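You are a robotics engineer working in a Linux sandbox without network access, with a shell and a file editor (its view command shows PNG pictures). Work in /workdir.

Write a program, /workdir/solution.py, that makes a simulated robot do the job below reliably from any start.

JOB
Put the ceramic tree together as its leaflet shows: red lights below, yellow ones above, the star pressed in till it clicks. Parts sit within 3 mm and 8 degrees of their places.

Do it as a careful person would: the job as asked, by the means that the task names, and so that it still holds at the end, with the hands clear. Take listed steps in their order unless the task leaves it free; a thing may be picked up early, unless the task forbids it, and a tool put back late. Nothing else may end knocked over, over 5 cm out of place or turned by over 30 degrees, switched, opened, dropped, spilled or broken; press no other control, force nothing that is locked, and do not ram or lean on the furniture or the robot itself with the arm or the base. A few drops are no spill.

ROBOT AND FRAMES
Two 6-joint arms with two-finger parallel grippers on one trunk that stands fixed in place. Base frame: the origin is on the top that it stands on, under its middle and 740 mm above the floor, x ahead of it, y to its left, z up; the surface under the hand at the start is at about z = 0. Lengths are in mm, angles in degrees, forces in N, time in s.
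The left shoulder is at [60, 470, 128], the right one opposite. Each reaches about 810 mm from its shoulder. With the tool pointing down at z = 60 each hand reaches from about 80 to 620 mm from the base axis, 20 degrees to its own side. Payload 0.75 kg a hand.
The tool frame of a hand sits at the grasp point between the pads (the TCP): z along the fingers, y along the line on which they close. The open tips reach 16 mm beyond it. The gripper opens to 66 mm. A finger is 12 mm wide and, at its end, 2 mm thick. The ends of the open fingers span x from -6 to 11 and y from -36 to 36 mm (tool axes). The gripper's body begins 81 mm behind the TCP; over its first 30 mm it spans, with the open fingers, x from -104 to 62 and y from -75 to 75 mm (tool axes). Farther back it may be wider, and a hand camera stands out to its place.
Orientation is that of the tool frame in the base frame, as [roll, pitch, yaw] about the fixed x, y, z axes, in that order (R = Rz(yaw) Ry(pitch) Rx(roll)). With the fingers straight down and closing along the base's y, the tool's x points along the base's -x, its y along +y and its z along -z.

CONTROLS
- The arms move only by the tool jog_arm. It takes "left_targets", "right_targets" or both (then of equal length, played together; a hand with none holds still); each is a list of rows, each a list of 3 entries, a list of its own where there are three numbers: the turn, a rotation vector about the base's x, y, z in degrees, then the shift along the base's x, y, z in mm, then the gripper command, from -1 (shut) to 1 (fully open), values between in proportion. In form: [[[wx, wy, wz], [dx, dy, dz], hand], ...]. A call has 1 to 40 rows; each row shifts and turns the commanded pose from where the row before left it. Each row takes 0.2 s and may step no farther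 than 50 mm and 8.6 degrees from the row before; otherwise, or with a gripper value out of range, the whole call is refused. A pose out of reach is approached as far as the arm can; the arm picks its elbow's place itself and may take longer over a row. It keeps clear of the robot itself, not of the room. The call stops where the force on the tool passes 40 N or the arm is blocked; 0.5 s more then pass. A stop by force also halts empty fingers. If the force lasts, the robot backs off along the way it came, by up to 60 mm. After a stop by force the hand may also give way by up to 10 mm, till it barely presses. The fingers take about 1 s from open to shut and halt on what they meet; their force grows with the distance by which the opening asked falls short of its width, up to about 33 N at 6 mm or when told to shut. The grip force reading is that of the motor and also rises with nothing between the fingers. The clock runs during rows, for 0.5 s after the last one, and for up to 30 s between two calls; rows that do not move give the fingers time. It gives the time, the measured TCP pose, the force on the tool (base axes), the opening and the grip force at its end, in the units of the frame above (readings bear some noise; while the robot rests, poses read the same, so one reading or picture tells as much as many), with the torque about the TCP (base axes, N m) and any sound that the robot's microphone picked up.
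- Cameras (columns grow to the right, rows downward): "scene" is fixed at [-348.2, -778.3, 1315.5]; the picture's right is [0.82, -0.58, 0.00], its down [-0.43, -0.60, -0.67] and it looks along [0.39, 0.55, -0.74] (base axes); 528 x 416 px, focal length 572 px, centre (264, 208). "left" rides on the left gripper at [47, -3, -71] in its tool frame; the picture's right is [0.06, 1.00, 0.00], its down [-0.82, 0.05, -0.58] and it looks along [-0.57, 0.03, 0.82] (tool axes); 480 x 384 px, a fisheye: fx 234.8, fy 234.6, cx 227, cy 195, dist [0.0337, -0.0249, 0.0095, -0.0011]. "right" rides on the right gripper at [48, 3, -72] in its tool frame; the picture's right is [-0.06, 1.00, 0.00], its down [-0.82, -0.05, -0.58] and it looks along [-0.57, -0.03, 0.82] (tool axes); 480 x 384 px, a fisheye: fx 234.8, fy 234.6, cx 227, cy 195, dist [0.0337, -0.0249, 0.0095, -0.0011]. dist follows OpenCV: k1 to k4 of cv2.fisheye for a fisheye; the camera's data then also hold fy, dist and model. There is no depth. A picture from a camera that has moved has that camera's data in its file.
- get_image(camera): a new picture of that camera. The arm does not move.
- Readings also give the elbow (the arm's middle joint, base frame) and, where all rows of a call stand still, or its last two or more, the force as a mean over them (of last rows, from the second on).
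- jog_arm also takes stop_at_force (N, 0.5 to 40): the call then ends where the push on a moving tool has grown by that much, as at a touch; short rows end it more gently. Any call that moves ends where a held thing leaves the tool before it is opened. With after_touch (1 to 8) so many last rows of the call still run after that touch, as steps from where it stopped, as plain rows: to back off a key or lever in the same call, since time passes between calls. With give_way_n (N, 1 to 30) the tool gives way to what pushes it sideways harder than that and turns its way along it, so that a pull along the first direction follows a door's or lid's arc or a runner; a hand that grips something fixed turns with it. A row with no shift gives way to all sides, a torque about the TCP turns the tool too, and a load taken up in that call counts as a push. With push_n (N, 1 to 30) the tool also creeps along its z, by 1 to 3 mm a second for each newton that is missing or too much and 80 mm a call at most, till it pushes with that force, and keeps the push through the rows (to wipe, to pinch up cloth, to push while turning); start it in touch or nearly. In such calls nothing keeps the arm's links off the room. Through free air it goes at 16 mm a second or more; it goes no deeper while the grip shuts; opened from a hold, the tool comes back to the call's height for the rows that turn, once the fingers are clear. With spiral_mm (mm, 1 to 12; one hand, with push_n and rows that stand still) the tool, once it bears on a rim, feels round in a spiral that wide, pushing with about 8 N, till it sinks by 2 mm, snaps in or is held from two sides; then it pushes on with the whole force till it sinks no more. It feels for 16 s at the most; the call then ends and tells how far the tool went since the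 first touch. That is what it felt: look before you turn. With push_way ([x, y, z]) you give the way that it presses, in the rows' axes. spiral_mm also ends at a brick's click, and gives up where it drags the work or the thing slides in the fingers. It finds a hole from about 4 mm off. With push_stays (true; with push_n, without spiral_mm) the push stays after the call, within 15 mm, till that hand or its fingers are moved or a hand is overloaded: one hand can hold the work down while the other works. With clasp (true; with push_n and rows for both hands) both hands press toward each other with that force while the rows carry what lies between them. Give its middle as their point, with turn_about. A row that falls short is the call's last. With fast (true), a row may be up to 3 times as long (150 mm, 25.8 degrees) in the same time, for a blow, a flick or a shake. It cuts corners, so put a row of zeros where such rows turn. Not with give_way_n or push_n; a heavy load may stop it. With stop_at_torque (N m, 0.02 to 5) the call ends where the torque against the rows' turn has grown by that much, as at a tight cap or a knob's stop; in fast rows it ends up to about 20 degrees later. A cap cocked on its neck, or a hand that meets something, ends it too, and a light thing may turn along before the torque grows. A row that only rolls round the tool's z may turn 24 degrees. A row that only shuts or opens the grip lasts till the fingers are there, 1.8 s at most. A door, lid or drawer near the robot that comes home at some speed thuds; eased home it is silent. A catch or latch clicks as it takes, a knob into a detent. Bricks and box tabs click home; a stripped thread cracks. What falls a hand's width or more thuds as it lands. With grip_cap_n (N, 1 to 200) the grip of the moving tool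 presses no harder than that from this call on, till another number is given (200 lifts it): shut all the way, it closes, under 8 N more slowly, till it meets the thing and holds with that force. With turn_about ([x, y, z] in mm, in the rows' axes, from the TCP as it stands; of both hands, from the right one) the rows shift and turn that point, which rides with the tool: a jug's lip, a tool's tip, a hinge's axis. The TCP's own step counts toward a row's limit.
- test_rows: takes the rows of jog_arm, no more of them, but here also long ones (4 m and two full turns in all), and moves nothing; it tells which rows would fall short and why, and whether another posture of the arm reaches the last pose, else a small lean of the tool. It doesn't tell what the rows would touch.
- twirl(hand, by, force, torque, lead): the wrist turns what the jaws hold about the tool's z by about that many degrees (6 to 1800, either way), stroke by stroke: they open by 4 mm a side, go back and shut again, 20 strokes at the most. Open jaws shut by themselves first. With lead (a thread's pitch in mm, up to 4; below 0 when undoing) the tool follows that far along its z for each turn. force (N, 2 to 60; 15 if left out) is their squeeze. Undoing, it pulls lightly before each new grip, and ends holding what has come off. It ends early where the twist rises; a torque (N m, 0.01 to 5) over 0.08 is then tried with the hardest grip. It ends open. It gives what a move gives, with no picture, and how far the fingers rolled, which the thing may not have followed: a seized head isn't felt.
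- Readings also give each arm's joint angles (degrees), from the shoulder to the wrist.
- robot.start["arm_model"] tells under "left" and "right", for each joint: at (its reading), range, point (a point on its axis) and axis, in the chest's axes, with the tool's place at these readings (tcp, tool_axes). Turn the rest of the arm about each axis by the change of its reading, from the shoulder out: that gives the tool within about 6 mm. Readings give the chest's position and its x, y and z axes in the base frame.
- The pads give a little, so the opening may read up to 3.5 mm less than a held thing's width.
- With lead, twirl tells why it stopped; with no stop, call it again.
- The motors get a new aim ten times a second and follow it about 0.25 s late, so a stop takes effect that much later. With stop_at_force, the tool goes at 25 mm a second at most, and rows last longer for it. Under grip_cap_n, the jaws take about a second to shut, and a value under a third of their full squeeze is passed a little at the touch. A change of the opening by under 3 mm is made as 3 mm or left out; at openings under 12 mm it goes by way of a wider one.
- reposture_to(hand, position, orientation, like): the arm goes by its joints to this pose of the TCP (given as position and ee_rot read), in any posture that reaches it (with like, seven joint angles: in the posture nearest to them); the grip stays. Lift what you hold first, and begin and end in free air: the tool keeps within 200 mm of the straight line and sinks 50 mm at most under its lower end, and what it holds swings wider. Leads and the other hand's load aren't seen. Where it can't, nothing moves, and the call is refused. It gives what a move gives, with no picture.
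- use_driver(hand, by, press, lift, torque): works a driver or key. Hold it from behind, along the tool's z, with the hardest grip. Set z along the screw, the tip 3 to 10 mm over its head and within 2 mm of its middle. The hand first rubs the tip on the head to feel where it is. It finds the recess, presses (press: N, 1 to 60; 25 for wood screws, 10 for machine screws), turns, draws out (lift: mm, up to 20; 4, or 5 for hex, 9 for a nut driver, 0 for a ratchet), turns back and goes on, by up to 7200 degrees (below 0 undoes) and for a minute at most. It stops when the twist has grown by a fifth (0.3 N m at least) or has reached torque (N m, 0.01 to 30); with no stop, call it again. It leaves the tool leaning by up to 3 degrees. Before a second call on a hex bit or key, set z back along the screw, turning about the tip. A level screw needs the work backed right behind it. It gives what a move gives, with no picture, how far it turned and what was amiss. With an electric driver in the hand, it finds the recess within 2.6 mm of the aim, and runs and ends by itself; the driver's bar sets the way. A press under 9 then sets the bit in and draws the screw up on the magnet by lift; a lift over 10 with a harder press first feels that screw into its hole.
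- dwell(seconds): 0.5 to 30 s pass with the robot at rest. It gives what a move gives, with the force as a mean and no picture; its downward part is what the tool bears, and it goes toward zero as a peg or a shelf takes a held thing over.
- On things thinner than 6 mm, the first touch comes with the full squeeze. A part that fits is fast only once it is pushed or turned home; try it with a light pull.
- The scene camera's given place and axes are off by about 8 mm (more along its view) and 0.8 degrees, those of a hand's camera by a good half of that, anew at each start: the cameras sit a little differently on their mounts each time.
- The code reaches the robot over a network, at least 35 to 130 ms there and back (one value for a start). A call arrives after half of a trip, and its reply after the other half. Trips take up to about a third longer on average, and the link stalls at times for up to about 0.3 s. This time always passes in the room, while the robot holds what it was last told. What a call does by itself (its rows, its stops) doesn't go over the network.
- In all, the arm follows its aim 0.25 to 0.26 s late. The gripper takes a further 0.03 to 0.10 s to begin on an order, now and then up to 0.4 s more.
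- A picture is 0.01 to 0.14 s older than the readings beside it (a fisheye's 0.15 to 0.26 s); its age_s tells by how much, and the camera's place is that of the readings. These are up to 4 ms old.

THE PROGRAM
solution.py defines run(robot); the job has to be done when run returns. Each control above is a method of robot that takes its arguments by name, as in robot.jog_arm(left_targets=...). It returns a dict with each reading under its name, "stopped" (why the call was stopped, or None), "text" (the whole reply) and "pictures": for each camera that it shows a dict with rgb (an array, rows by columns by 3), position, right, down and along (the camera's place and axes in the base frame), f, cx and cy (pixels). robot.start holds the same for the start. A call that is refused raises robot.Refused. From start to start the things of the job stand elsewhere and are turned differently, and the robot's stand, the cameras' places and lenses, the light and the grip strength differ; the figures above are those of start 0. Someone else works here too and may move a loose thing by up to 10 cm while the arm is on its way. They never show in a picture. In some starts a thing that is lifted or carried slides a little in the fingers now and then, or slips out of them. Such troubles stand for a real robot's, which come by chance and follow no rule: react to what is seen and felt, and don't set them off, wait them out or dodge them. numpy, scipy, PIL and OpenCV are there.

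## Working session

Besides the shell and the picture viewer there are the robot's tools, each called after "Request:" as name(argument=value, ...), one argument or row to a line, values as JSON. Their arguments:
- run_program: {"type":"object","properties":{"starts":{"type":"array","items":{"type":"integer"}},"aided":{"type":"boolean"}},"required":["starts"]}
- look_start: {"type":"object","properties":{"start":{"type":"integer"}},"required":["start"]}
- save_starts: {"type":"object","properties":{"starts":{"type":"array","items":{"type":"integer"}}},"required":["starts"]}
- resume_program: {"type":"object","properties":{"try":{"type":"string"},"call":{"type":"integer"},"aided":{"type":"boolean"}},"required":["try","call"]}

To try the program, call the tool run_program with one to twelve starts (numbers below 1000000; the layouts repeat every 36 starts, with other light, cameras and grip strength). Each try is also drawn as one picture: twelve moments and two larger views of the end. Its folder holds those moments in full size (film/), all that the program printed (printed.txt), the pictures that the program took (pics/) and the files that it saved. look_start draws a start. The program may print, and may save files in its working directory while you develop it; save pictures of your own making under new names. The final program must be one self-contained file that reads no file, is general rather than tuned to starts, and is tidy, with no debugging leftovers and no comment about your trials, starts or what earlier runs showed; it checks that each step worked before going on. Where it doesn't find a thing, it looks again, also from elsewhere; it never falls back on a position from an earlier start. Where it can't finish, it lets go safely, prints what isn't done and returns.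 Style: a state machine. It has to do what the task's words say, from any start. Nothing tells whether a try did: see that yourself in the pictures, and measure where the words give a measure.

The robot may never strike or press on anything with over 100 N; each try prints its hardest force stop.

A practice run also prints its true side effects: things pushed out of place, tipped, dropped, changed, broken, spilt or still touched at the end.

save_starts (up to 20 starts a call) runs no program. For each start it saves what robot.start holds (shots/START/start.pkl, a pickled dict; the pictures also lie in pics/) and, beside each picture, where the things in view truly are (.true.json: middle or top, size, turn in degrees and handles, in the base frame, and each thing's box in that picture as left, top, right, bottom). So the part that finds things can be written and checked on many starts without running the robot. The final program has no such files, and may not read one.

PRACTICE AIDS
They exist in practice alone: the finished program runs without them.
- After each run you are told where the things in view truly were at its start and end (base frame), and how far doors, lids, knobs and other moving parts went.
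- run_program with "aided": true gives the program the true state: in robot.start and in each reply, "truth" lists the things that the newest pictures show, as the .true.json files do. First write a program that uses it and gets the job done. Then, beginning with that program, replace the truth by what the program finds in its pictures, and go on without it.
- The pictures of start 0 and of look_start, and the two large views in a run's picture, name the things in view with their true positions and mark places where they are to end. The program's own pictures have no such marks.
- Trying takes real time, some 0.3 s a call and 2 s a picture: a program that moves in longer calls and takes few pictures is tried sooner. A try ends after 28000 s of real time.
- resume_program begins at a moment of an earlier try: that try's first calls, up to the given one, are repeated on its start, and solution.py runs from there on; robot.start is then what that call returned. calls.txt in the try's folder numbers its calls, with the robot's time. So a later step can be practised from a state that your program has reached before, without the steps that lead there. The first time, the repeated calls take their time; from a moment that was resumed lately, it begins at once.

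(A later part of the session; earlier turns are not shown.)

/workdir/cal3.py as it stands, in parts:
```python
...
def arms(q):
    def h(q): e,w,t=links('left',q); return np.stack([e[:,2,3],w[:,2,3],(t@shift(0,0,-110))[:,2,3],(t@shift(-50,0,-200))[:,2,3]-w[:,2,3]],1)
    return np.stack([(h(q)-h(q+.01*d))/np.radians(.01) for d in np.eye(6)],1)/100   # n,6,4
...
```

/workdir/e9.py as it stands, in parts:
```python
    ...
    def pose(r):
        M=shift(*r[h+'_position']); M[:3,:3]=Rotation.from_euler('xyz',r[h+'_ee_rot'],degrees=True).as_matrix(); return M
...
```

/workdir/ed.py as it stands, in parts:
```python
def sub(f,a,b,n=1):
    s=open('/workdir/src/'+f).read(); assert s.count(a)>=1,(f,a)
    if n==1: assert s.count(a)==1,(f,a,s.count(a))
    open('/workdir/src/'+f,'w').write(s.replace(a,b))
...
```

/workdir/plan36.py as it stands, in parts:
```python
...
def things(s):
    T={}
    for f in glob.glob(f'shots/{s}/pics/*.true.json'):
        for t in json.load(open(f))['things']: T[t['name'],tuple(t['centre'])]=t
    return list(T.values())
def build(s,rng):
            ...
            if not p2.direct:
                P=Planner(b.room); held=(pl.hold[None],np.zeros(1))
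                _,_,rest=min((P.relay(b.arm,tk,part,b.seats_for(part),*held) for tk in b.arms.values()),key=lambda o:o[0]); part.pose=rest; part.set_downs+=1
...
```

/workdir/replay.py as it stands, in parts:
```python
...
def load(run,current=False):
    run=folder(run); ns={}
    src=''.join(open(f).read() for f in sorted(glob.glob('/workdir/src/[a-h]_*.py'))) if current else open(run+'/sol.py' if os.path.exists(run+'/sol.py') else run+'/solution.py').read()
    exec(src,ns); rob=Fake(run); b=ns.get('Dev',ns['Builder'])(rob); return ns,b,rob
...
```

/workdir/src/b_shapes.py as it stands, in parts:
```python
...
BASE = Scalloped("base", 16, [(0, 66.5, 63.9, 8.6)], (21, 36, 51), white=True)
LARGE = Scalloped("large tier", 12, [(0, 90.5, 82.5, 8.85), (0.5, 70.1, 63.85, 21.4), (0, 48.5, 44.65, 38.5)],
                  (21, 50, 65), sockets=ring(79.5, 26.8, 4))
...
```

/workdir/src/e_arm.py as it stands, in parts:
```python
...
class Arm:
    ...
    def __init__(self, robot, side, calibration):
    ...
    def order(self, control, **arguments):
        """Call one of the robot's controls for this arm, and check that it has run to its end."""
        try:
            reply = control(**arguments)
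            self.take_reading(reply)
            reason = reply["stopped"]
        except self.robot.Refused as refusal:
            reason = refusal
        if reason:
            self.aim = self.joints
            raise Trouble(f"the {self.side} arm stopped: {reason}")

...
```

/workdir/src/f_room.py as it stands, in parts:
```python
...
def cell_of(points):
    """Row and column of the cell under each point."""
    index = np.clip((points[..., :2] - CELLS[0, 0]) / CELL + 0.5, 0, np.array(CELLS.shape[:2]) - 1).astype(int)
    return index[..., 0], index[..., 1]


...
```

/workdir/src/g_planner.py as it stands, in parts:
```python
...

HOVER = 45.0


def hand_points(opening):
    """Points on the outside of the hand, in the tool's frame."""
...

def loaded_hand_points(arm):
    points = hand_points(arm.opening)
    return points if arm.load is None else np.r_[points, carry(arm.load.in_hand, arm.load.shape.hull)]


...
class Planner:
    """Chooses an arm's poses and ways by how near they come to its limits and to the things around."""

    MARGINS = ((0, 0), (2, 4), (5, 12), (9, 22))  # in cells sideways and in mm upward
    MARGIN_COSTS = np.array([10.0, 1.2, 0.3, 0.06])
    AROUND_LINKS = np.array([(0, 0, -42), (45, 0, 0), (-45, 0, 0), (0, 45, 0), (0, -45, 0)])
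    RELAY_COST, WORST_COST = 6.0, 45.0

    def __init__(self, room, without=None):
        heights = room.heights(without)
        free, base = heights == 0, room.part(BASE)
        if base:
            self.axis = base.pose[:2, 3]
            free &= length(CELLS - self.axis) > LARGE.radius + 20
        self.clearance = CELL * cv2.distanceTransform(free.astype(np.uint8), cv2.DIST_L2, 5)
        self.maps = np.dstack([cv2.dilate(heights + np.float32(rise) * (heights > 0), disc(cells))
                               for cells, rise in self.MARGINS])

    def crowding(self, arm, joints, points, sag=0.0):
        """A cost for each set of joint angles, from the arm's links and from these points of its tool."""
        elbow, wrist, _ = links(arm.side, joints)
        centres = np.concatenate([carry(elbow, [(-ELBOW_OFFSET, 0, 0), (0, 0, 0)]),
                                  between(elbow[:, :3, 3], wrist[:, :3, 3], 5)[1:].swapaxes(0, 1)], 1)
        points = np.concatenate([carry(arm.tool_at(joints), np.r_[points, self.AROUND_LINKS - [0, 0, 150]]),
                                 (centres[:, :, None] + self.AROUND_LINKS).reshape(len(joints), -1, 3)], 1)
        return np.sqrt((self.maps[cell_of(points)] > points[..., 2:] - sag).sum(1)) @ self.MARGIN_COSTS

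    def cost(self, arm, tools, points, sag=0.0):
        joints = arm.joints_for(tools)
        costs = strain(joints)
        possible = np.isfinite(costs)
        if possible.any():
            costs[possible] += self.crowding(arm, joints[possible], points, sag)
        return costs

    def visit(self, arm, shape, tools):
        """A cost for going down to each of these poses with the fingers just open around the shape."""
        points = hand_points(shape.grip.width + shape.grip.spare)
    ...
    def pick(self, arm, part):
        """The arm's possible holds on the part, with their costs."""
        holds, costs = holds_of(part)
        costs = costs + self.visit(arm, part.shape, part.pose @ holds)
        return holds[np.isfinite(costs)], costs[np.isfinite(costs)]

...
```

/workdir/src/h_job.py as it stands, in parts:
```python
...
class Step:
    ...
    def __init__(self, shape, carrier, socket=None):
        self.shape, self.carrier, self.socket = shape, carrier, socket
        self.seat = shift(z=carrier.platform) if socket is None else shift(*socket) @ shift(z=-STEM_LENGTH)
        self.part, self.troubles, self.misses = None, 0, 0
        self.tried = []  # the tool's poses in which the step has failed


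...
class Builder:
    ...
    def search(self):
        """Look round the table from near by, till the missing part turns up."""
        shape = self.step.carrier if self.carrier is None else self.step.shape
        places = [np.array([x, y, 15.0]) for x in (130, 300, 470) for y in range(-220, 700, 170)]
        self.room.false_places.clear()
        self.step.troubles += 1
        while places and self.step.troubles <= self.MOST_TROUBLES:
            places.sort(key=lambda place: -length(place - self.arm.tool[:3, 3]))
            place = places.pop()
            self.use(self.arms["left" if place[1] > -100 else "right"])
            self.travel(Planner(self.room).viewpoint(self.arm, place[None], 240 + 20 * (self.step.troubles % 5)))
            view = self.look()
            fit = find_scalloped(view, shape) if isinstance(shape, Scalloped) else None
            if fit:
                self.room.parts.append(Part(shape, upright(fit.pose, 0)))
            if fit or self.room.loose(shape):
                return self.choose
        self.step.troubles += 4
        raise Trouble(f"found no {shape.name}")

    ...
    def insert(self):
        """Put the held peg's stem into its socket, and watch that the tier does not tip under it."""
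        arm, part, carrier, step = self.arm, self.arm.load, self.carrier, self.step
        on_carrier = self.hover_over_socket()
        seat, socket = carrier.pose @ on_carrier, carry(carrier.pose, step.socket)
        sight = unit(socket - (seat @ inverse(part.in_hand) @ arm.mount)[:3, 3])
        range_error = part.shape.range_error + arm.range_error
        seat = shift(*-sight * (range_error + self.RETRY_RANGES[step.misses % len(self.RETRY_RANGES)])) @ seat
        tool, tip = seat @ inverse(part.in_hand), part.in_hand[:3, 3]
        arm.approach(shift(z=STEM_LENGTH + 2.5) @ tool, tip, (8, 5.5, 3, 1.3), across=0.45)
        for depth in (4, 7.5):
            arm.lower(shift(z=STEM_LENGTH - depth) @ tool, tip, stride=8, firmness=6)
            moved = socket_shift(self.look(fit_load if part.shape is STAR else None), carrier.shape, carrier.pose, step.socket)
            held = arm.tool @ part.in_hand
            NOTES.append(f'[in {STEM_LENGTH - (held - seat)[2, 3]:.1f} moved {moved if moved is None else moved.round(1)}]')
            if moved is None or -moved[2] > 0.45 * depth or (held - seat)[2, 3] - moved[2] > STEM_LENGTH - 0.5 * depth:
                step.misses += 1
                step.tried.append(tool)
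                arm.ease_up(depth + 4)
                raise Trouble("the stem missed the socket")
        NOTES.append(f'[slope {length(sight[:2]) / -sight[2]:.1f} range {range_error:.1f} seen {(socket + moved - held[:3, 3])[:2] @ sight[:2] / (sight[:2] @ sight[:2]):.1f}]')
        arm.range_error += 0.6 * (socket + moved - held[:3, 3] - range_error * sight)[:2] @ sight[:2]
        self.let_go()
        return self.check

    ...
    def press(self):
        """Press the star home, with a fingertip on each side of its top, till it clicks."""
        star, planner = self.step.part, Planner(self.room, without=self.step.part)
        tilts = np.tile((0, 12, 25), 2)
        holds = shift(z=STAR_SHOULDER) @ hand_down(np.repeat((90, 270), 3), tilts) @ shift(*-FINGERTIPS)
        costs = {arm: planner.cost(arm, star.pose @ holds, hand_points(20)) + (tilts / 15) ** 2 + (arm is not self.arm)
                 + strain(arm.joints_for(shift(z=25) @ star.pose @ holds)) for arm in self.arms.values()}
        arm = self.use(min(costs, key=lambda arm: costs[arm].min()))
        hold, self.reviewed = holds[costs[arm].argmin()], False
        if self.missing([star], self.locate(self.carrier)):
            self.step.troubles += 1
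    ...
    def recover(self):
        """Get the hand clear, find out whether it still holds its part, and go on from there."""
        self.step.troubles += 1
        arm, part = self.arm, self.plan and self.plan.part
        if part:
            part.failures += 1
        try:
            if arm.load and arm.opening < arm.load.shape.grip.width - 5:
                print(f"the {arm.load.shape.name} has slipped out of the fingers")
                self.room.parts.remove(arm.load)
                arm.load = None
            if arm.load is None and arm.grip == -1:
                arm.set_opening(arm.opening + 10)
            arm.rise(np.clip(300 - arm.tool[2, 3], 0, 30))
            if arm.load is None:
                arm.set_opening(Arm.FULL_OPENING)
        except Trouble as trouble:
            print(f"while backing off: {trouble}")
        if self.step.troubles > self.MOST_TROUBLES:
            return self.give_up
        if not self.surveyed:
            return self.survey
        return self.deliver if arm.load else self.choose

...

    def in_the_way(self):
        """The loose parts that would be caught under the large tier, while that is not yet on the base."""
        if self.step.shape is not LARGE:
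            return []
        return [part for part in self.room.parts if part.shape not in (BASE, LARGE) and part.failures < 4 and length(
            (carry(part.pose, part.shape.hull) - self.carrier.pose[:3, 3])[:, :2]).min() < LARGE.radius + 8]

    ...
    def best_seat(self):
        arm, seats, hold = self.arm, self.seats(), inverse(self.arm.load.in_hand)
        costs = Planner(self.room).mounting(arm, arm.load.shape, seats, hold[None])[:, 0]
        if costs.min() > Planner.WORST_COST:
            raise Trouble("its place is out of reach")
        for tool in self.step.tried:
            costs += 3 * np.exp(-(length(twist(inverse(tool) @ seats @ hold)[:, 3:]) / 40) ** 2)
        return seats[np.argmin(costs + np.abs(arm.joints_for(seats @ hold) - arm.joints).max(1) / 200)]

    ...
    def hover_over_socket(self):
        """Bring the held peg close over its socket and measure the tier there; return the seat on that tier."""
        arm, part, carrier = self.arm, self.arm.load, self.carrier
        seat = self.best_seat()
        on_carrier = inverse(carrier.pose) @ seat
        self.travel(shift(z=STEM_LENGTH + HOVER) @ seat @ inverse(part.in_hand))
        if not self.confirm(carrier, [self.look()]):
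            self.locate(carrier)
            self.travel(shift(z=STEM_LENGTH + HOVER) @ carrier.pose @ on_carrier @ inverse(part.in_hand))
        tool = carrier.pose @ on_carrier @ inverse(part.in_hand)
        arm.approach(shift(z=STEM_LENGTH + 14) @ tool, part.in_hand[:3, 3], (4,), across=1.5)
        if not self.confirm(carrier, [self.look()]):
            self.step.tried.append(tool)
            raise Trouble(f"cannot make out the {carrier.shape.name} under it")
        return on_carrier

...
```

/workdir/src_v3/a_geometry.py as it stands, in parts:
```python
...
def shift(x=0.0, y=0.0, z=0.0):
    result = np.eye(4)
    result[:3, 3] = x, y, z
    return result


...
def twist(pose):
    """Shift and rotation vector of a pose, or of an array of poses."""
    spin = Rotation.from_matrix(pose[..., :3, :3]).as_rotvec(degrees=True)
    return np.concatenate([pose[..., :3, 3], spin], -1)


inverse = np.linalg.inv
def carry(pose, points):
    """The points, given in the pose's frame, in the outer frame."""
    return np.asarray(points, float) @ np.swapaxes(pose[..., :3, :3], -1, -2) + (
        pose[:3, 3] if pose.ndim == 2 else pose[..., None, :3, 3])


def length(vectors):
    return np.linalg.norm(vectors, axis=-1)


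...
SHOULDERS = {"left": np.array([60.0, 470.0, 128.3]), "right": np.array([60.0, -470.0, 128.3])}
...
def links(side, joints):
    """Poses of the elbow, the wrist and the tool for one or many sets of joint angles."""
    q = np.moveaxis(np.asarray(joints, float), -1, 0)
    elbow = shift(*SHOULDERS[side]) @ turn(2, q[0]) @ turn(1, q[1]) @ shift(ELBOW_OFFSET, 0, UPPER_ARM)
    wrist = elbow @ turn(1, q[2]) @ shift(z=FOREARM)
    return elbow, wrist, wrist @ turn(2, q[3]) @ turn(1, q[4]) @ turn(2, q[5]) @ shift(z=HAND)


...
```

```bash
cd /workdir && ls runs | tail -30 | tr '\n' ' '; python3 - <<'E'
import pickle,glob,re,collections
for f in sorted(glob.glob('runs/02[1-3]_*/rec.pkl')):
    s,log=pickle.load(open(f,'rb'))
    L=[(i,[v for k,v in r.items() if 'out of reach' in k][0]) for i,(name,kw,r) in enumerate(log) if isinstance(r,dict) and 'out of reach' in r.get('text','')]
    keys=collections.Counter(k for _,_,r in log if isinstance(r,dict) for k in r if not re.match(r'(left|right)_|stopped|text|clock|chest|truth|pictures',k))
    print(f,len(log),len(L),[(i,t[:110]) for i,t in L[:3]],dict(keys))
E
```

```text
017_start25 018_start25 018_start7 019_start0 019_start1 019_start2 019_start33 019_start4 019_start5 020_start2 020_start22 020_start34 020_start7 020_start9 021_start10 021_start13 021_start16 021_start25 021_start29 021_start34 022_start11 022_start13 022_start49 023_start10 023_start13 023_start14 023_start17 023_start20 023_start27 024_start20 runs/021_start10/rec.pkl 706 0 [] {"right joints allow a turn about the tool's z of": 101, "left joints allow a turn about the tool's z of": 458, 'taken': 147, 'heard': 1}
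runs/021_start13/rec.pkl 48 2 [(1, 'row 1 (row 1: joint 3, 5 at its end (1 is at the shoulder); short by 25.0 mm and 6.0 degrees)'), (3, 'row 3 (row 3: joint 3, 5 at its end (1 is at the shoulder); short by 9.0 mm and 1.0 degrees)')] {"right joints allow a turn about the tool's z of": 5, 'stops so far': 13, 'right hand out of reach, approached as far as the arm can': 2, "left joints allow a turn about the tool's z of": 8, 'taken': 6}
runs/021_start16/rec.pkl 557 0 [] {"right joints allow a turn about the tool's z of": 74, "left joints allow a turn about the tool's z of": 359, 'taken': 124, 'heard': 1}
runs/021_start25/rec.pkl 549 0 [] {"right joints allow a turn about the tool's z of": 8, "left joints allow a turn about the tool's z of": 423, 'taken': 118, 'heard': 1}
runs/021_start29/rec.pkl 529 0 [] {"right joints allow a turn about the tool's z of": 35, "left joints allow a turn about the tool's z of": 378, 'taken': 116, 'heard': 1}
runs/021_start34/rec.pkl 570 0 [] {"right joints allow a turn about the tool's z of": 146, "left joints allow a turn about the tool's z of": 305, 'taken': 119, 'heard': 1}
runs/022_start11/rec.pkl 26 0 [] {"right joints allow a turn about the tool's z of": 7, "left joints allow a turn about the tool's z of": 8, 'taken': 10}
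runs/022_start13/rec.pkl 30 1 [(2, 'row 1 (row 1: joint 3, 5 at its end (1 is at the shoulder); short by 25.0 mm and 5.0 degrees)')] {"right joints allow a turn about the tool's z of": 10, 'stops so far': 19, 'right hand out of reach, approached as far as the arm can': 1, "left joints allow a turn about the tool's z of": 8, 'taken': 10}
runs/022_start49/rec.pkl 25 0 [] {"right joints allow a turn about the tool's z of": 7, "left joints allow a turn about the tool's z of": 8, 'taken': 10}
runs/023_start10/rec.pkl 685 0 [] {"right joints allow a turn about the tool's z of": 146, "left joints allow a turn about the tool's z of": 394, 'taken': 145, 'heard': 1}
runs/023_start13/rec.pkl 625 0 [] {"right joints allow a turn about the tool's z of": 33, 'stops so far': 489, "left joints allow a turn about the tool's z of": 455, 'taken': 132, 'heard': 1}
runs/023_start14/rec.pkl 520 0 [] {"right joints allow a turn about the tool's z of": 144, "left joints allow a turn about the tool's z of": 262, 'taken': 114, 'heard': 1}
runs/023_start17/rec.pkl 511 0 [] {"right joints allow a turn about the tool's z of": 16, "left joints allow a turn about the tool's z of": 380, 'taken': 115, 'heard': 1}
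runs/023_start20/rec.pkl 394 76 [(174, "row 1 (row 1: the arm would meet the robot's body; short by 3.0 mm and 0.0 degrees)"), (175, "row 1 (row 1: the arm would meet the robot's body; short by 10.0 mm and 0.0 degrees)"), (176, "row 1 (row 1: the arm would meet the robot's body; short by 11.0 mm and 0.0 degrees)")] {"right joints allow a turn about the tool's z of": 8, "left joints allow a turn about the tool's z of": 314, 'taken': 72, 'left hand out of reach, approached as far as the arm can': 76}
runs/023_start27/rec.pkl 596 0 [] {"right joints allow a turn about the tool's z of": 147, "left joints allow a turn about the tool's z of": 319, 'taken': 130, 'heard': 2}
```

```bash
cd /workdir && cp -r src src_v4 && cat ed.py && python3 - <<'E'
from ed import *
sub('src/g_planner.py','''def loaded_hand_points(arm):''','''def shoulder_gap(side, tools):
    """For each tool pose, how far the hand stays outside the zone that the robot keeps free round its shoulder."""
    points = carry(tools, np.r_[HAND_OUTLINE, HAND_OUTLINE * [1, -1, 1]])
    distance = length(points[..., :2] - SHOULDERS[side][:2])
    return np.min([np.maximum(distance - radius, points[..., 2] - height) for radius, height in SHOULDER_ZONE], (0, -1))


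def loaded_hand_points(arm):''')
sub('src/g_planner.py','''HOVER = 45.0
''','''HOVER = 45.0
HAND_OUTLINE = np.array([(2, 30, -12), (-5, 45, -47), (47, 0, -82), (0, 60, -92), (-100, 8, -110)])
SHOULDER_ZONE = ((134, 96), (75, 130))  # radii and heights of upright cylinders
''')
sub('src/g_planner.py','''    """Chooses an arm's poses and ways by how near they come to its limits and to the things around."""
''','''    """Chooses an arm's poses and ways by how near they come to its limits and to the things around.

    It shuns poses like the `tried` ones, in which something has gone wrong.
    """
''')
sub('src/g_planner.py','''    def __init__(self, room, without=None):
        heights = room.heights(without)
''','''    def __init__(self, room, tried, without=None):
        self.tried, heights = tried, room.heights(without)
''')
sub('src/g_planner.py','''        elbow, wrist, _ = links(arm.side, joints)
''','''        elbow, wrist, tools = links(arm.side, joints)
''')
sub('src/g_planner.py','''        return np.sqrt((self.maps[cell_of(points)] > points[..., 2:] - sag).sum(1)) @ self.MARGIN_COSTS
''','''        return (np.sqrt((self.maps[cell_of(points)] > points[..., 2:] - sag).sum(1)) @ self.MARGIN_COSTS
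                + 12 * np.square(np.clip(1 - shoulder_gap(arm.side, tools) / 10, 0, 2)))
''')
sub('src/g_planner.py','''            costs[possible] += self.crowding(arm, joints[possible], points, sag)
''','''            costs[possible] += self.crowding(arm, joints[possible], points, sag)
            for tool in self.tried:
                gaps = twist(inverse(tool) @ tools[possible])
                costs[possible] += 3 * np.exp(-np.square(gaps / (70, 70, 70, 40, 40, 40)).sum(-1))
''')
import re
s=open('src/h_job.py').read()
s=s.replace('Planner(self.room, without=','self.planner(without=').replace('Planner(self.room)','self.planner()')
open('src/h_job.py','w').write(s)
sub('src/h_job.py','''    def in_the_way(self):''','''    def planner(self, without=None):
        return Planner(self.room, self.step.tried, without)

    def in_the_way(self):''')
sub('src/h_job.py','''                step.tried.append(tool)
''','')
sub('src/h_job.py','''            self.step.tried.append(tool)
''','')
sub('src/h_job.py','''        for tool in self.step.tried:
            costs += 3 * np.exp(-(length(twist(inverse(tool) @ seats @ hold)[:, 3:]) / 40) ** 2)
''','')
sub('src/h_job.py','''        self.step.troubles += 1
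        arm, part = self.arm, self.plan and self.plan.part
''','''        arm, part = self.arm, self.plan and self.plan.part
        self.step.troubles += 1
        self.step.tried.append(arm.tool)
''')
sub('src/h_job.py',"the tool's poses in which the step has failed","the tool's poses in which the step has run into trouble")
sub('src/e_arm.py','''            reason = reply["stopped"]
''','''            reason = reply["stopped"] or next((reply[key] for key in reply if "out of reach" in key), None)
''')
sub('plan36.py','P=Planner(b.room)','P=b.planner()')
E
grep -n "Planner(" *.py src/*.py | grep -v solution | head; export OMP_NUM_THREADS=1 OPENBLAS_NUM_THREADS=1; ./mk.sh; (python3 plan36.py $(seq 0 17) > tmp/p1.txt &  python3 plan36.py $(seq 18 35) > tmp/p2.txt; wait); cat tmp/p1.txt tmp/p2.txt
```

```text
def sub(f,a,b,n=1):
    s=open('/workdir/src/'+f).read(); assert s.count(a)>=1,(f,a)
    if n==1: assert s.count(a)==1,(f,a,s.count(a))
    open('/workdir/src/'+f,'w').write(s.replace(a,b))
def span(f,a,b,new):
    s=open('/workdir/src/'+f).read(); i=s.index(a); j=s.index(b,i) if b else len(s); open('/workdir/src/'+f,'w').write(s[:i]+new+s[j:])
b2.py:8:    arm=b.arm; P=Planner(b.room); NOTES.clear(); path=P.way(arm,tool)
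p1.py:6:    b.step=b.steps[k]; P=Planner(b.room); seats=b.seats(); holds,c=holds_of(Part(RED,np.eye(4))); holds=holds[::24]
p2.py:9:            P=Planner(b.room,without=pl.part); print(s,st.shape.name,pl.cost.round(1),pl.arm.side,'at',pl.part.pose[:2,3],'seat',b.seats()[0][:3,3],'base',b.room.part(BASE).pose[:2,3])
plan36.py:37:                P=Planner(b.room); held=(pl.hold[None],np.zeros(1))
r6.py:5:    part=b.arm.load; pl=Planner(b.room,without=part); seats=b.seats(); h=inverse(part.in_hand)[None]
r7.py:8:                P=Planner(b.room); pts=loaded_hand_points(arm)
x1.py:4:        spot=next(Planner(self.room).free_spots(MEDIUM,[arm])); print('spot',spot)
src/h_job.py:113:            self.travel(Planner(self.room).viewpoint(self.arm, place[None], 240 + 20 * (self.step.troubles % 5)))
src/h_job.py:163:        planner, held = Planner(self.room), (inverse(part.in_hand)[None], np.zeros(1))
src/h_job.py:245:        star, planner = self.step.part, Planner(self.room, without=self.step.part)
0 [yell0/6] l0 r0 r0 r20 r40 m30 y30 y25 y30 y30/6 s0 sR15
1 l0 rR30 r12 r12 r30 m12 y30 y30 y25 yR40 s0 sR15
2 l0 r0 r12 r25 - m0 y25 y30 y30 y30 s0 s30
3 [yell0/7] l0 rR30 r12 r12 rR25 mR30 yR40 y30 y30 y30/6 s0 sR30
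4 l0 r12 r30 r30 r30 m12 y30 y0 y40 yR40/6 s0 sR30
5 l0 rR30 r12 r12 - mR30 y12 y30 y30 yR30 s0 sR30
6 l0 r0 r0 r0 r12 m0 y30 y25 y25 - s0 [stal50/8] s30
7 l0 rR30 r12 r12 [redr0/8] r12 m30 y25 y30 y25 y30 s0 [stal15/8] s30
8 l0 r0 r12 r40 r25 m20 y0/6 y30 y30 y12/8 s0 sR30
9 [yell0/7] [star0/12] l0 r12 r12 r30 r12 mR40 y0/6 y30 y30 - s0 sR30
10 [smal0/6] l0 rR30 r0 r30 r12 m30 y12/6 y30 y30 yR30 s0 sR30
11 l0 r30 r0 r12 r12 m0 y25 y30 y12 y40 s0 [star0/7] s30
12 l0 r0 r12 r12 r30 m12 y25 y25 y40/6 y40 s0 s15
13 [smal0/6] l0 r0 r12 r12 r25 m20 y25 y40 y30 [yelr0/9] y30 s0 s30
14 l0 rR30 r0 r12 rR12 mR12 yR30 y30 y20 y30 s0 [star15/9] s30
15 l0 r30 r12 r12 r12 m12 y30 y40 y25 y30 s0 s30
16 l0 r12 r12 r30 r12 m0 y12 y30 y25/6 - s0 sR30
17 l0 r30 - - - m0 y25 y30 y30/6 - s0 s30
18 l0 r12 r0 r25 - m0 y30 y30 y30 - s0 s30
19 l0 r12 [redr0/9] r30 [redr0/8] r0 - m20 y30 y30 y40 [yelr0/12] y0/6 s0 s30
20 l12 r12 r30 r30 r20/8 m0 y30 y30 y25 - s0 s30
21 l0 rR30 r12 r12 r0 m12 y30 y30 y30 yR30 s0 sR30/16
22 [smal0/6] [redl0/6] l0 r0 r0 r12 r12 mR40 y30 yR30 yR25/8 - s0 s15
23 l0 r0 r0 r40 r0 m40 y12 y30 y30 yR30 s0 s40
24 l0 rR30 r12 r30 r40 m30 y25 y30 y25 - s0 s30
25 l0 rR30 r12 r12 r12 m0 y25 y30 y30 y30 s0 s30
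26 l0 rR0 r0 r0 rR25 mR30 y0/6 y30 y30 y30 s0 s15
27 l0 r12 rR30 r0 rR25/8 mR30 yR20 y30 y30 y30 s0 sR0/8
28 l0 r30 r12 rR30 [redr0/9] r30 m12 y30 y30 y25/6 y30 s0 sR15
29 l12 r30 r12 r12 r12 m12 y30 y30 y25/6 y30 s0 [star0/7] s30
30 l0 rR30 r30 r30 r12 m12 yR30 y30 y30 y30 s0 s30
31 l0 r12 r0 r0 r12 m0 y25 y30 y30 y30 s0 s15
32 l0 r30 r30 rR25 r12/6 m20 y30 y30 y30 y30 s0 s30
33 [redl0/6] l0 r12 r20 rR40 r40/14 m12 y30 y30 y20/8 - s0 sR15
34 l0 r0 r12 [redr12/8] r0 - mR40 yR30 y30 y30 yR30 s0 sR30
35 [redl0/6] l0 r12 r0 r12 rR30 mR40 yR25 y30 y30 yR30 s0 s30/6Traceback (most recent call last):
  File "<stdin>", line 2, in <module>
  File "/workdir/ed.py", line 2, in sub
    s=open('/workdir/src/'+f).read(); assert s.count(a)>=1,(f,a)
      ~~~~^^^^^^^^^^^^^^^^^^^
FileNotFoundError: [Errno 2] No such file or directory: '/workdir/src/src/g_planner.py'
```

```bash
cd /workdir && cat tmp/p1.txt tmp/p2.txt > tmp/p_old.txt; python3 - <<'E'
from ed import *
sub('g_planner.py','''def loaded_hand_points(arm):''','''def shoulder_gap(side, tools):
    """For each tool pose, how far the hand stays outside the zone that the robot keeps free round its shoulder."""
    points = carry(tools, np.r_[HAND_OUTLINE, HAND_OUTLINE * [1, -1, 1]])
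    distance = length(points[..., :2] - SHOULDERS[side][:2])
    return np.min([np.maximum(distance - radius, points[..., 2] - height) for radius, height in SHOULDER_ZONE], (0, -1))


def loaded_hand_points(arm):''')
sub('g_planner.py','''HOVER = 45.0
''','''HOVER = 45.0
HAND_OUTLINE = np.array([(2, 30, -12), (-5, 45, -47), (47, 0, -82), (0, 60, -92), (-100, 8, -110)])
SHOULDER_ZONE = ((134, 96), (75, 130))  # radii and heights of upright cylinders
''')
sub('g_planner.py','''    """Chooses an arm's poses and ways by how near they come to its limits and to the things around."""
''','''    """Chooses an arm's poses and ways by how near they come to its limits and to the things around.

    It shuns poses like the `tried` ones, in which something has gone wrong.
    """
''')
sub('g_planner.py','''    def __init__(self, room, without=None):
        heights = room.heights(without)
''','''    def __init__(self, room, tried, without=None):
        self.tried, heights = tried, room.heights(without)
''')
sub('g_planner.py','''        elbow, wrist, _ = links(arm.side, joints)
''','''        elbow, wrist, tools = links(arm.side, joints)
''')
sub('g_planner.py','''        return np.sqrt((self.maps[cell_of(points)] > points[..., 2:] - sag).sum(1)) @ self.MARGIN_COSTS
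''','''        return (np.sqrt((self.maps[cell_of(points)] > points[..., 2:] - sag).sum(1)) @ self.MARGIN_COSTS
                + 12 * np.square(np.clip(1 - shoulder_gap(arm.side, tools) / 10, 0, 2)))
''')
sub('g_planner.py','''            costs[possible] += self.crowding(arm, joints[possible], points, sag)
''','''            costs[possible] += self.crowding(arm, joints[possible], points, sag)
            for tool in self.tried:
                gaps = twist(inverse(tool) @ tools[possible])
                costs[possible] += 3 * np.exp(-np.square(gaps / (70, 70, 70, 40, 40, 40)).sum(-1))
''')
import re
s=open('src/h_job.py').read()
s=s.replace('Planner(self.room, without=','self.planner(without=').replace('Planner(self.room)','self.planner()')
open('src/h_job.py','w').write(s)
sub('h_job.py','''    def in_the_way(self):''','''    def planner(self, without=None):
        return Planner(self.room, self.step.tried, without)

    def in_the_way(self):''')
sub('h_job.py','''                step.tried.append(tool)
''','')
sub('h_job.py','''            self.step.tried.append(tool)
''','')
sub('h_job.py','''        for tool in self.step.tried:
            costs += 3 * np.exp(-(length(twist(inverse(tool) @ seats @ hold)[:, 3:]) / 40) ** 2)
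''','')
sub('h_job.py','''        self.step.troubles += 1
        arm, part = self.arm, self.plan and self.plan.part
''','''        arm, part = self.arm, self.plan and self.plan.part
        self.step.troubles += 1
        self.step.tried.append(arm.tool)
''')
sub('h_job.py',"the tool's poses in which the step has failed","the tool's poses in which the step has run into trouble")
sub('e_arm.py','''            reason = reply["stopped"]
''','''            reason = reply["stopped"] or next((reply[key] for key in reply if "out of reach" in key), None)
''')
E
sed -i 's/P=Planner(b.room)/P=b.planner()/' plan36.py b2.py; export OMP_NUM_THREADS=1 OPENBLAS_NUM_THREADS=1; ./mk.sh; (python3 plan36.py $(seq 0 17) > tmp/p1.txt &  python3 plan36.py $(seq 18 35) > tmp/p2.txt; wait); cat tmp/p1.txt tmp/p2.txt | diff - tmp/p_old.txt
```

```text
21c21
< 20 l12 r12 r30 r30 r12/12 m0 y30 y30 y25 - s0 s30
---
> 20 l12 r12 r30 r30 r20/8 m0 y30 y30 y25 - s0 s30
```

```bash
cd /workdir && cat > p4.py <<'E'
from plan36 import *
for s in map(int,sys.argv[1:]):
    b=build(s,np.random.default_rng(s)); base=b.room.part(BASE); L=b.room.part(LARGE)
    def picks():
        return {p:min(b.planner(without=p).pick(a,p)[1].min(initial=99) for a in b.arms.values()) for p in b.room.parts if p.shape not in (BASE,LARGE)}
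    c0=picks(); L.pose=base.pose@shift(z=36); L.mounted=True; c1=picks()
    print(s,'base',base.pose[:2,3].round(),[(p.shape.name[:3],p.pose[:2,3].round().tolist(),round(length((p.pose-base.pose)[:2,3])),round(c0[p],1),round(c1[p],1)) for p in c0 if c1[p]>2.5])
E
export OMP_NUM_THREADS=1 OPENBLAS_NUM_THREADS=1; (python3 p4.py $(seq 0 17) > tmp/p1.txt &  python3 p4.py $(seq 18 35) > tmp/p2.txt; wait); cat tmp/p1.txt tmp/p2.txt | sed 's/np.float64//g' | grep -v '\[\]$'
```

```text
0 base [267. 178.] [('yel', [369.0, 158.0], 104, (0.1), (6.0))]
3 base [241. 137.] [('yel', [213.0, 42.0], 99, (0.2), (25.9))]
6 base [270. 264.] [('sta', [61.0, 107.0], 262, (3.0), (3.0))]
9 base [335. 100.] [('yel', [246.0, 103.0], 89, (1.2), (62.2)), ('sta', [318.0, 8.0], 93, (4.8), (6.6))]
20 base [296. 383.] [('red', [186.0, 394.0], 111, (0.1), (8.8))]
21 base [176. 136.] [('sta', [208.0, -53.0], 191, (15.0), (15.0))]
22 base [262. 144.] [('red', [272.0, 41.0], 103, (0.1), (6.4))]
27 base [198. 113.] [('sta', [384.0, -30.0], 235, (26.3), (26.3))]
33 base [393. 201.] [('red', [294.0, -6.0], 230, (3.9), (3.9))]
35 base [297. 126.] [('red', [399.0, 141.0], 103, (0.2), (6.5)), ('sta', [368.0, -160.0], 295, (4.7), (4.7))]
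```

```bash
cd /workdir && python3 - <<'E'
from ed import *
sub('h_job.py','LARGE.radius + 8]','LARGE.radius + 16]')
sub('h_job.py','would be caught under the large tier','would be caught under or close beside the large tier')
E
./mk.sh; python3 - <<'E'
from plan36 import *
for t in things(21): print(t['name'],t['centre'],t['size'],t['yaw'],t['tilt'])
E
```

```text
tree base [176.0, 136.0, 26.0] [131.0, 131.0, 51.0] -47.0 0
large tree tier [290.0, 369.0, 33.0] [178.0, 178.0, 65.0] -103.0 0
red peg light [371.0, 193.0, 19.0] [12.0, 12.0, 38.0] -44.0 0
red peg light [314.0, 149.0, 19.0] [12.0, 12.0, 38.0] 172.0 0
red peg light [426.0, 158.0, 19.0] [12.0, 12.0, 38.0] -170.0 0
red peg light [432.0, -172.0, 19.0] [12.0, 12.0, 38.0] 169.0 0
medium tree tier [429.0, 7.0, 31.0] [126.0, 126.0, 61.0] 3.0 0
yellow peg light [326.0, 100.0, 19.0] [12.0, 12.0, 38.0] -154.0 0
yellow peg light [363.0, -127.0, 19.0] [12.0, 12.0, 38.0] 98.0 0
yellow peg light [202.0, -228.0, 19.0] [12.0, 12.0, 38.0] 49.0 0
yellow peg light [475.0, 133.0, 19.0] [12.0, 12.0, 38.0] -60.0 0
small tree tier [496.0, 250.0, 30.0] [74.0, 74.0, 60.0] 126.0 0
star [214.0, -84.0, 6.0] [44.0, 14.0, 57.0] -85.0 94
peg block [290.0, -75.0, 8.0] [200.0, 72.0, 16.0] -90.0 0
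long brown ray [285.0, -316.0, 14.0] [132.0, 27.0, 8.0] 88.0 0
long brown ray [379.0, -316.0, 14.0] [132.0, 27.0, 8.0] 90.0 0
```

Request:
run_program(
  starts=[20,21,13,3],
  aided=true,
)

```text
start 20: the program ran to its end; ended at 1587 s after 763 calls; force stops 0; side effects: none; picture: runs/025_start20/film.png
truly, at the start (base frame, mm): tree base middle [296.0, 383.0, 26.0], turned 105.0 degrees; large tree tier middle [183.0, 657.0, 33.0], turned 33.0 degrees; red peg light middle [411.0, 324.0, 19.0], turned 115.0 degrees; red peg light middle [111.0, 252.0, 19.0], turned 35.0 degrees; red peg light middle [186.0, 394.0, 19.0], turned 44.0 degrees; red peg light middle [275.0, -43.0, 19.0], turned -106.0 degrees; medium tree tier middle [404.0, 159.0, 31.0], turned -20.0 degrees; yellow peg light middle [468.0, 440.0, 19.0], turned -50.0 degrees; yellow peg light middle [202.0, 255.0, 19.0], turned 52.0 degrees; yellow peg light middle [384.0, 38.0, 19.0], turned 15.0 degrees; small tree tier middle [433.0, 528.0, 30.0], turned -72.0 degrees; star middle [319.0, -17.0, 6.0], turned 126.0 degrees; clock back middle [315.0, -380.0, 28.0], turned -90.0 degrees; clock dial middle [395.0, -615.0, 7.0], turned -115.0 degrees; clock leaflet middle [624.0, -410.0, 133.0], turned -90.0 degrees; tree leaflet middle [624.0, 330.0, 133.0], turned -90.0 degrees
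truly, at the end (base frame, mm): large tree tier middle [296.0, 382.0, 69.0], turned 14.0 degrees; medium tree tier middle [297.0, 382.0, 117.0], turned -76.0 degrees; yellow peg light middle [251.0, 409.0, 122.0], turned 48.0 degrees; small tree tier middle [297.0, 382.0, 162.0], turned -76.0 degrees; star middle [293.0, 231.0, 11.0], turned -5.0 degrees; clock back middle [315.0, -380.0, 28.0], turned -90.0 degrees; clock dial middle [395.0, -615.0, 7.0], turned -115.0 degrees; clock leaflet middle [624.0, -410.0, 133.0], turned -90.0 degrees; tree leaflet middle [624.0, 330.0, 133.0], turned -90.0 degrees
star: the stem missed the socket
star: it has not stayed in its socket
star: cannot make out the small tier under it
star: cannot make out the small tier under it
star: cannot make out the small tier under it
star: cannot make out the small tier under it
star: cannot make out the small tier under it
star: it has not stayed in its socket
star: the star is not where it was
star: the star is not where it was
star: the star is not where it was
Not done: star not in place, star not pressed in.

start 21: the program ran to its end; ended at 904 s after 507 calls; force stops 0; side effects: none; picture: runs/025_start21/film.png
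truly, at the start (base frame, mm): tree base middle [176.0, 136.0, 26.0], turned -47.0 degrees; large tree tier middle [290.0, 369.0, 33.0], turned -103.0 degrees; red peg light middle [371.0, 193.0, 19.0], turned -44.0 degrees; red peg light middle [314.0, 149.0, 19.0], turned 172.0 degrees; red peg light middle [426.0, 158.0, 19.0], turned -170.0 degrees; red peg light middle [432.0, -172.0, 19.0], turned 169.0 degrees; medium tree tier middle [429.0, 7.0, 31.0], turned 3.0 degrees; yellow peg light middle [326.0, 100.0, 19.0], turned -154.0 degrees; yellow peg light middle [363.0, -127.0, 19.0], turned 98.0 degrees; yellow peg light middle [202.0, -228.0, 19.0], turned 49.0 degrees; yellow peg light middle [475.0, 133.0, 19.0], turned -60.0 degrees; small tree tier middle [496.0, 250.0, 30.0], turned 126.0 degrees; star middle [214.0, -84.0, 6.0], turned -85.0 degrees; peg block middle [290.0, -75.0, 8.0], turned -90.0 degrees; long brown ray middle [285.0, -316.0, 14.0], turned 88.0 degrees; long brown ray middle [379.0, -316.0, 14.0], turned 90.0 degrees
truly, at the end (base frame, mm): large tree tier middle [176.0, 136.0, 69.0], turned 132.0 degrees; red peg light middle [235.0, 190.0, 72.0], turned 122.0 degrees; red peg light middle [230.0, 78.0, 72.0], turned -102.0 degrees; red peg light middle [123.0, 195.0, 72.0], turned 32.0 degrees; red peg light middle [118.0, 83.0, 72.0], turned 136.0 degrees; medium tree tier middle [177.0, 136.0, 117.0], turned -47.0 degrees; yellow peg light middle [179.0, 189.0, 122.0], turned -65.0 degrees; yellow peg light middle [175.0, 84.0, 122.0], turned 23.0 degrees; yellow peg light middle [124.0, 139.0, 122.0], turned 121.0 degrees; yellow peg light middle [230.0, 134.0, 122.0], turned 133.0 degrees; small tree tier middle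 [178.0, 136.0, 162.0], turned 43.0 degrees; star middle [178.0, 136.0, 211.0], turned -137.0 degrees; clock back middle [365.0, -580.0, 28.0], turned -90.0 degrees; short teal ray middle [332.0, -330.0, 14.0], turned 88.0 degrees; long brown ray middle [285.0, -316.0, 14.0], turned 88.0 degrees; long brown ray middle [379.0, -316.0, 14.0], turned 90.0 degrees
The tree is put together.

start 13: the program ran to its end; ended at 968 s after 595 calls; force stops 0; side effects: none; picture: runs/025_start13/film.png
truly, at the start (base frame, mm): tree base middle [301.0, 250.0, 26.0], turned -96.0 degrees; large tree tier middle [351.0, 490.0, 33.0], turned 69.0 degrees; red peg light middle [181.0, -25.0, 19.0], turned -29.0 degrees; red peg light middle [171.0, 222.0, 19.0], turned -156.0 degrees; red peg light middle [393.0, -93.0, 19.0], turned -32.0 degrees; red peg light middle [407.0, 157.0, 19.0], turned 19.0 degrees; medium tree tier middle [464.0, 3.0, 31.0], turned 6.0 degrees; yellow peg light middle [491.0, 303.0, 19.0], turned 37.0 degrees; yellow peg light middle [358.0, -17.0, 19.0], turned -137.0 degrees; yellow peg light middle [452.0, -109.0, 19.0], turned 141.0 degrees; yellow peg light middle [329.0, -202.0, 19.0], turned 9.0 degrees; small tree tier middle [440.0, 238.0, 30.0], turned -176.0 degrees; star middle [127.0, 76.0, 6.0], turned 85.0 degrees; peg block middle [290.0, -25.0, 8.0], turned -90.0 degrees; long brown ray middle [285.0, -266.0, 14.0], turned 88.0 degrees; long brown ray middle [379.0, -266.0, 14.0], turned 90.0 degrees
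truly, at the end (base frame, mm): tree base middle [302.0, 250.0, 26.0], turned -96.0 degrees; large tree tier middle [302.0, 250.0, 69.0], turned -8.0 degrees; red peg light middle [380.0, 240.0, 72.0], turned 16.0 degrees; red peg light middle [291.0, 172.0, 72.0], turned -104.0 degrees; red peg light middle [224.0, 260.0, 72.0], turned 179.0 degrees; red peg light middle [313.0, 328.0, 72.0], turned -7.0 degrees; medium tree tier middle [302.0, 249.0, 117.0], turned 82.0 degrees; yellow peg light middle [270.0, 291.0, 122.0], turned 46.0 degrees; yellow peg light middle [261.0, 217.0, 122.0], turned 11.0 degrees; yellow peg light middle [334.0, 207.0, 122.0], turned -102.0 degrees; yellow peg light middle [344.0, 282.0, 122.0], turned -45.0 degrees; small tree tier middle [302.0, 249.0, 162.0], turned -98.0 degrees; star middle [302.0, 249.0, 211.0], turned -7.0 degrees; clock back middle [365.0, -530.0, 28.0], turned -90.0 degrees; short teal ray middle [332.0, -280.0, 14.0], turned 88.0 degrees; long brown ray middle [285.0, -266.0, 14.0], turned 88.0 degrees
large tier: the right arm is still stretched
while backing off: the right arm stopped: stopped in row 6 (right hand): the arm was blocked; the commanded pose is now the measured one
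red light: the stem missed the socket
The tree is put together.

start 3: the program ran to its end; ended at 1338 s after 709 calls; force stops 0; side effects: none; picture: runs/025_start3/film.png
truly, at the start (base frame, mm): tree base middle [241.0, 137.0, 26.0], turned -95.0 degrees; large tree tier middle [298.0, 428.0, 33.0], turned 170.0 degrees; red peg light middle [272.0, 32.0, 19.0], turned -42.0 degrees; red peg light middle [163.0, -93.0, 19.0], turned -92.0 degrees; red peg light middle [442.0, -228.0, 19.0], turned -78.0 degrees; red peg light middle [356.0, 135.0, 19.0], turned -20.0 degrees; medium tree tier middle [435.0, -100.0, 31.0], turned 14.0 degrees; yellow peg light middle [214.0, -97.0, 19.0], turned 35.0 degrees; yellow peg light middle [411.0, 33.0, 19.0], turned 76.0 degrees; yellow peg light middle [348.0, 184.0, 19.0], turned 94.0 degrees; yellow peg light middle [213.0, 42.0, 19.0], turned -49.0 degrees; small tree tier middle [463.0, 230.0, 30.0], turned 172.0 degrees; star middle [185.0, -167.0, 6.0], turned -116.0 degrees; peg block middle [290.0, -125.0, 8.0], turned -90.0 degrees; long brown ray middle [285.0, -366.0, 14.0], turned 88.0 degrees; long brown ray middle [379.0, -366.0, 14.0], turned 90.0 degrees
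truly, at the end (base frame, mm): tree base middle [241.0, 137.0, 26.0], turned -95.0 degrees; large tree tier middle [241.0, 137.0, 69.0], turned 85.0 degrees; red peg light middle [233.0, 59.0, 72.0], turned -179.0 degrees; red peg light middle [320.0, 129.0, 72.0], turned 142.0 degrees; red peg light middle [162.0, 145.0, 72.0], turned 100.0 degrees; red peg light middle [248.0, 215.0, 72.0], turned -121.0 degrees; medium tree tier middle [241.0, 137.0, 117.0], turned 84.0 degrees; yellow peg light middle [274.0, 95.0, 122.0], turned -123.0 degrees; yellow peg light middle [282.0, 170.0, 122.0], turned 66.0 degrees; yellow peg light middle [200.0, 104.0, 122.0], turned -75.0 degrees; yellow peg light middle [207.0, 178.0, 122.0], turned -150.0 degrees; small tree tier middle [241.0, 136.0, 162.0], turned 174.0 degrees; star middle [241.0, 136.0, 211.0], turned 174.0 degrees; short teal ray middle [332.0, -380.0, 14.0], turned 88.0 degrees; long brown ray middle [285.0, -366.0, 14.0], turned 88.0 degrees; clock back middle [365.0, -630.0, 28.0], turned -90.0 degrees
red light: it has swung in the fingers
red light: it has not stayed in its socket
yellow light: it has swung in the fingers
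yellow light: it has not stayed in its socket
The tree is put together.
```

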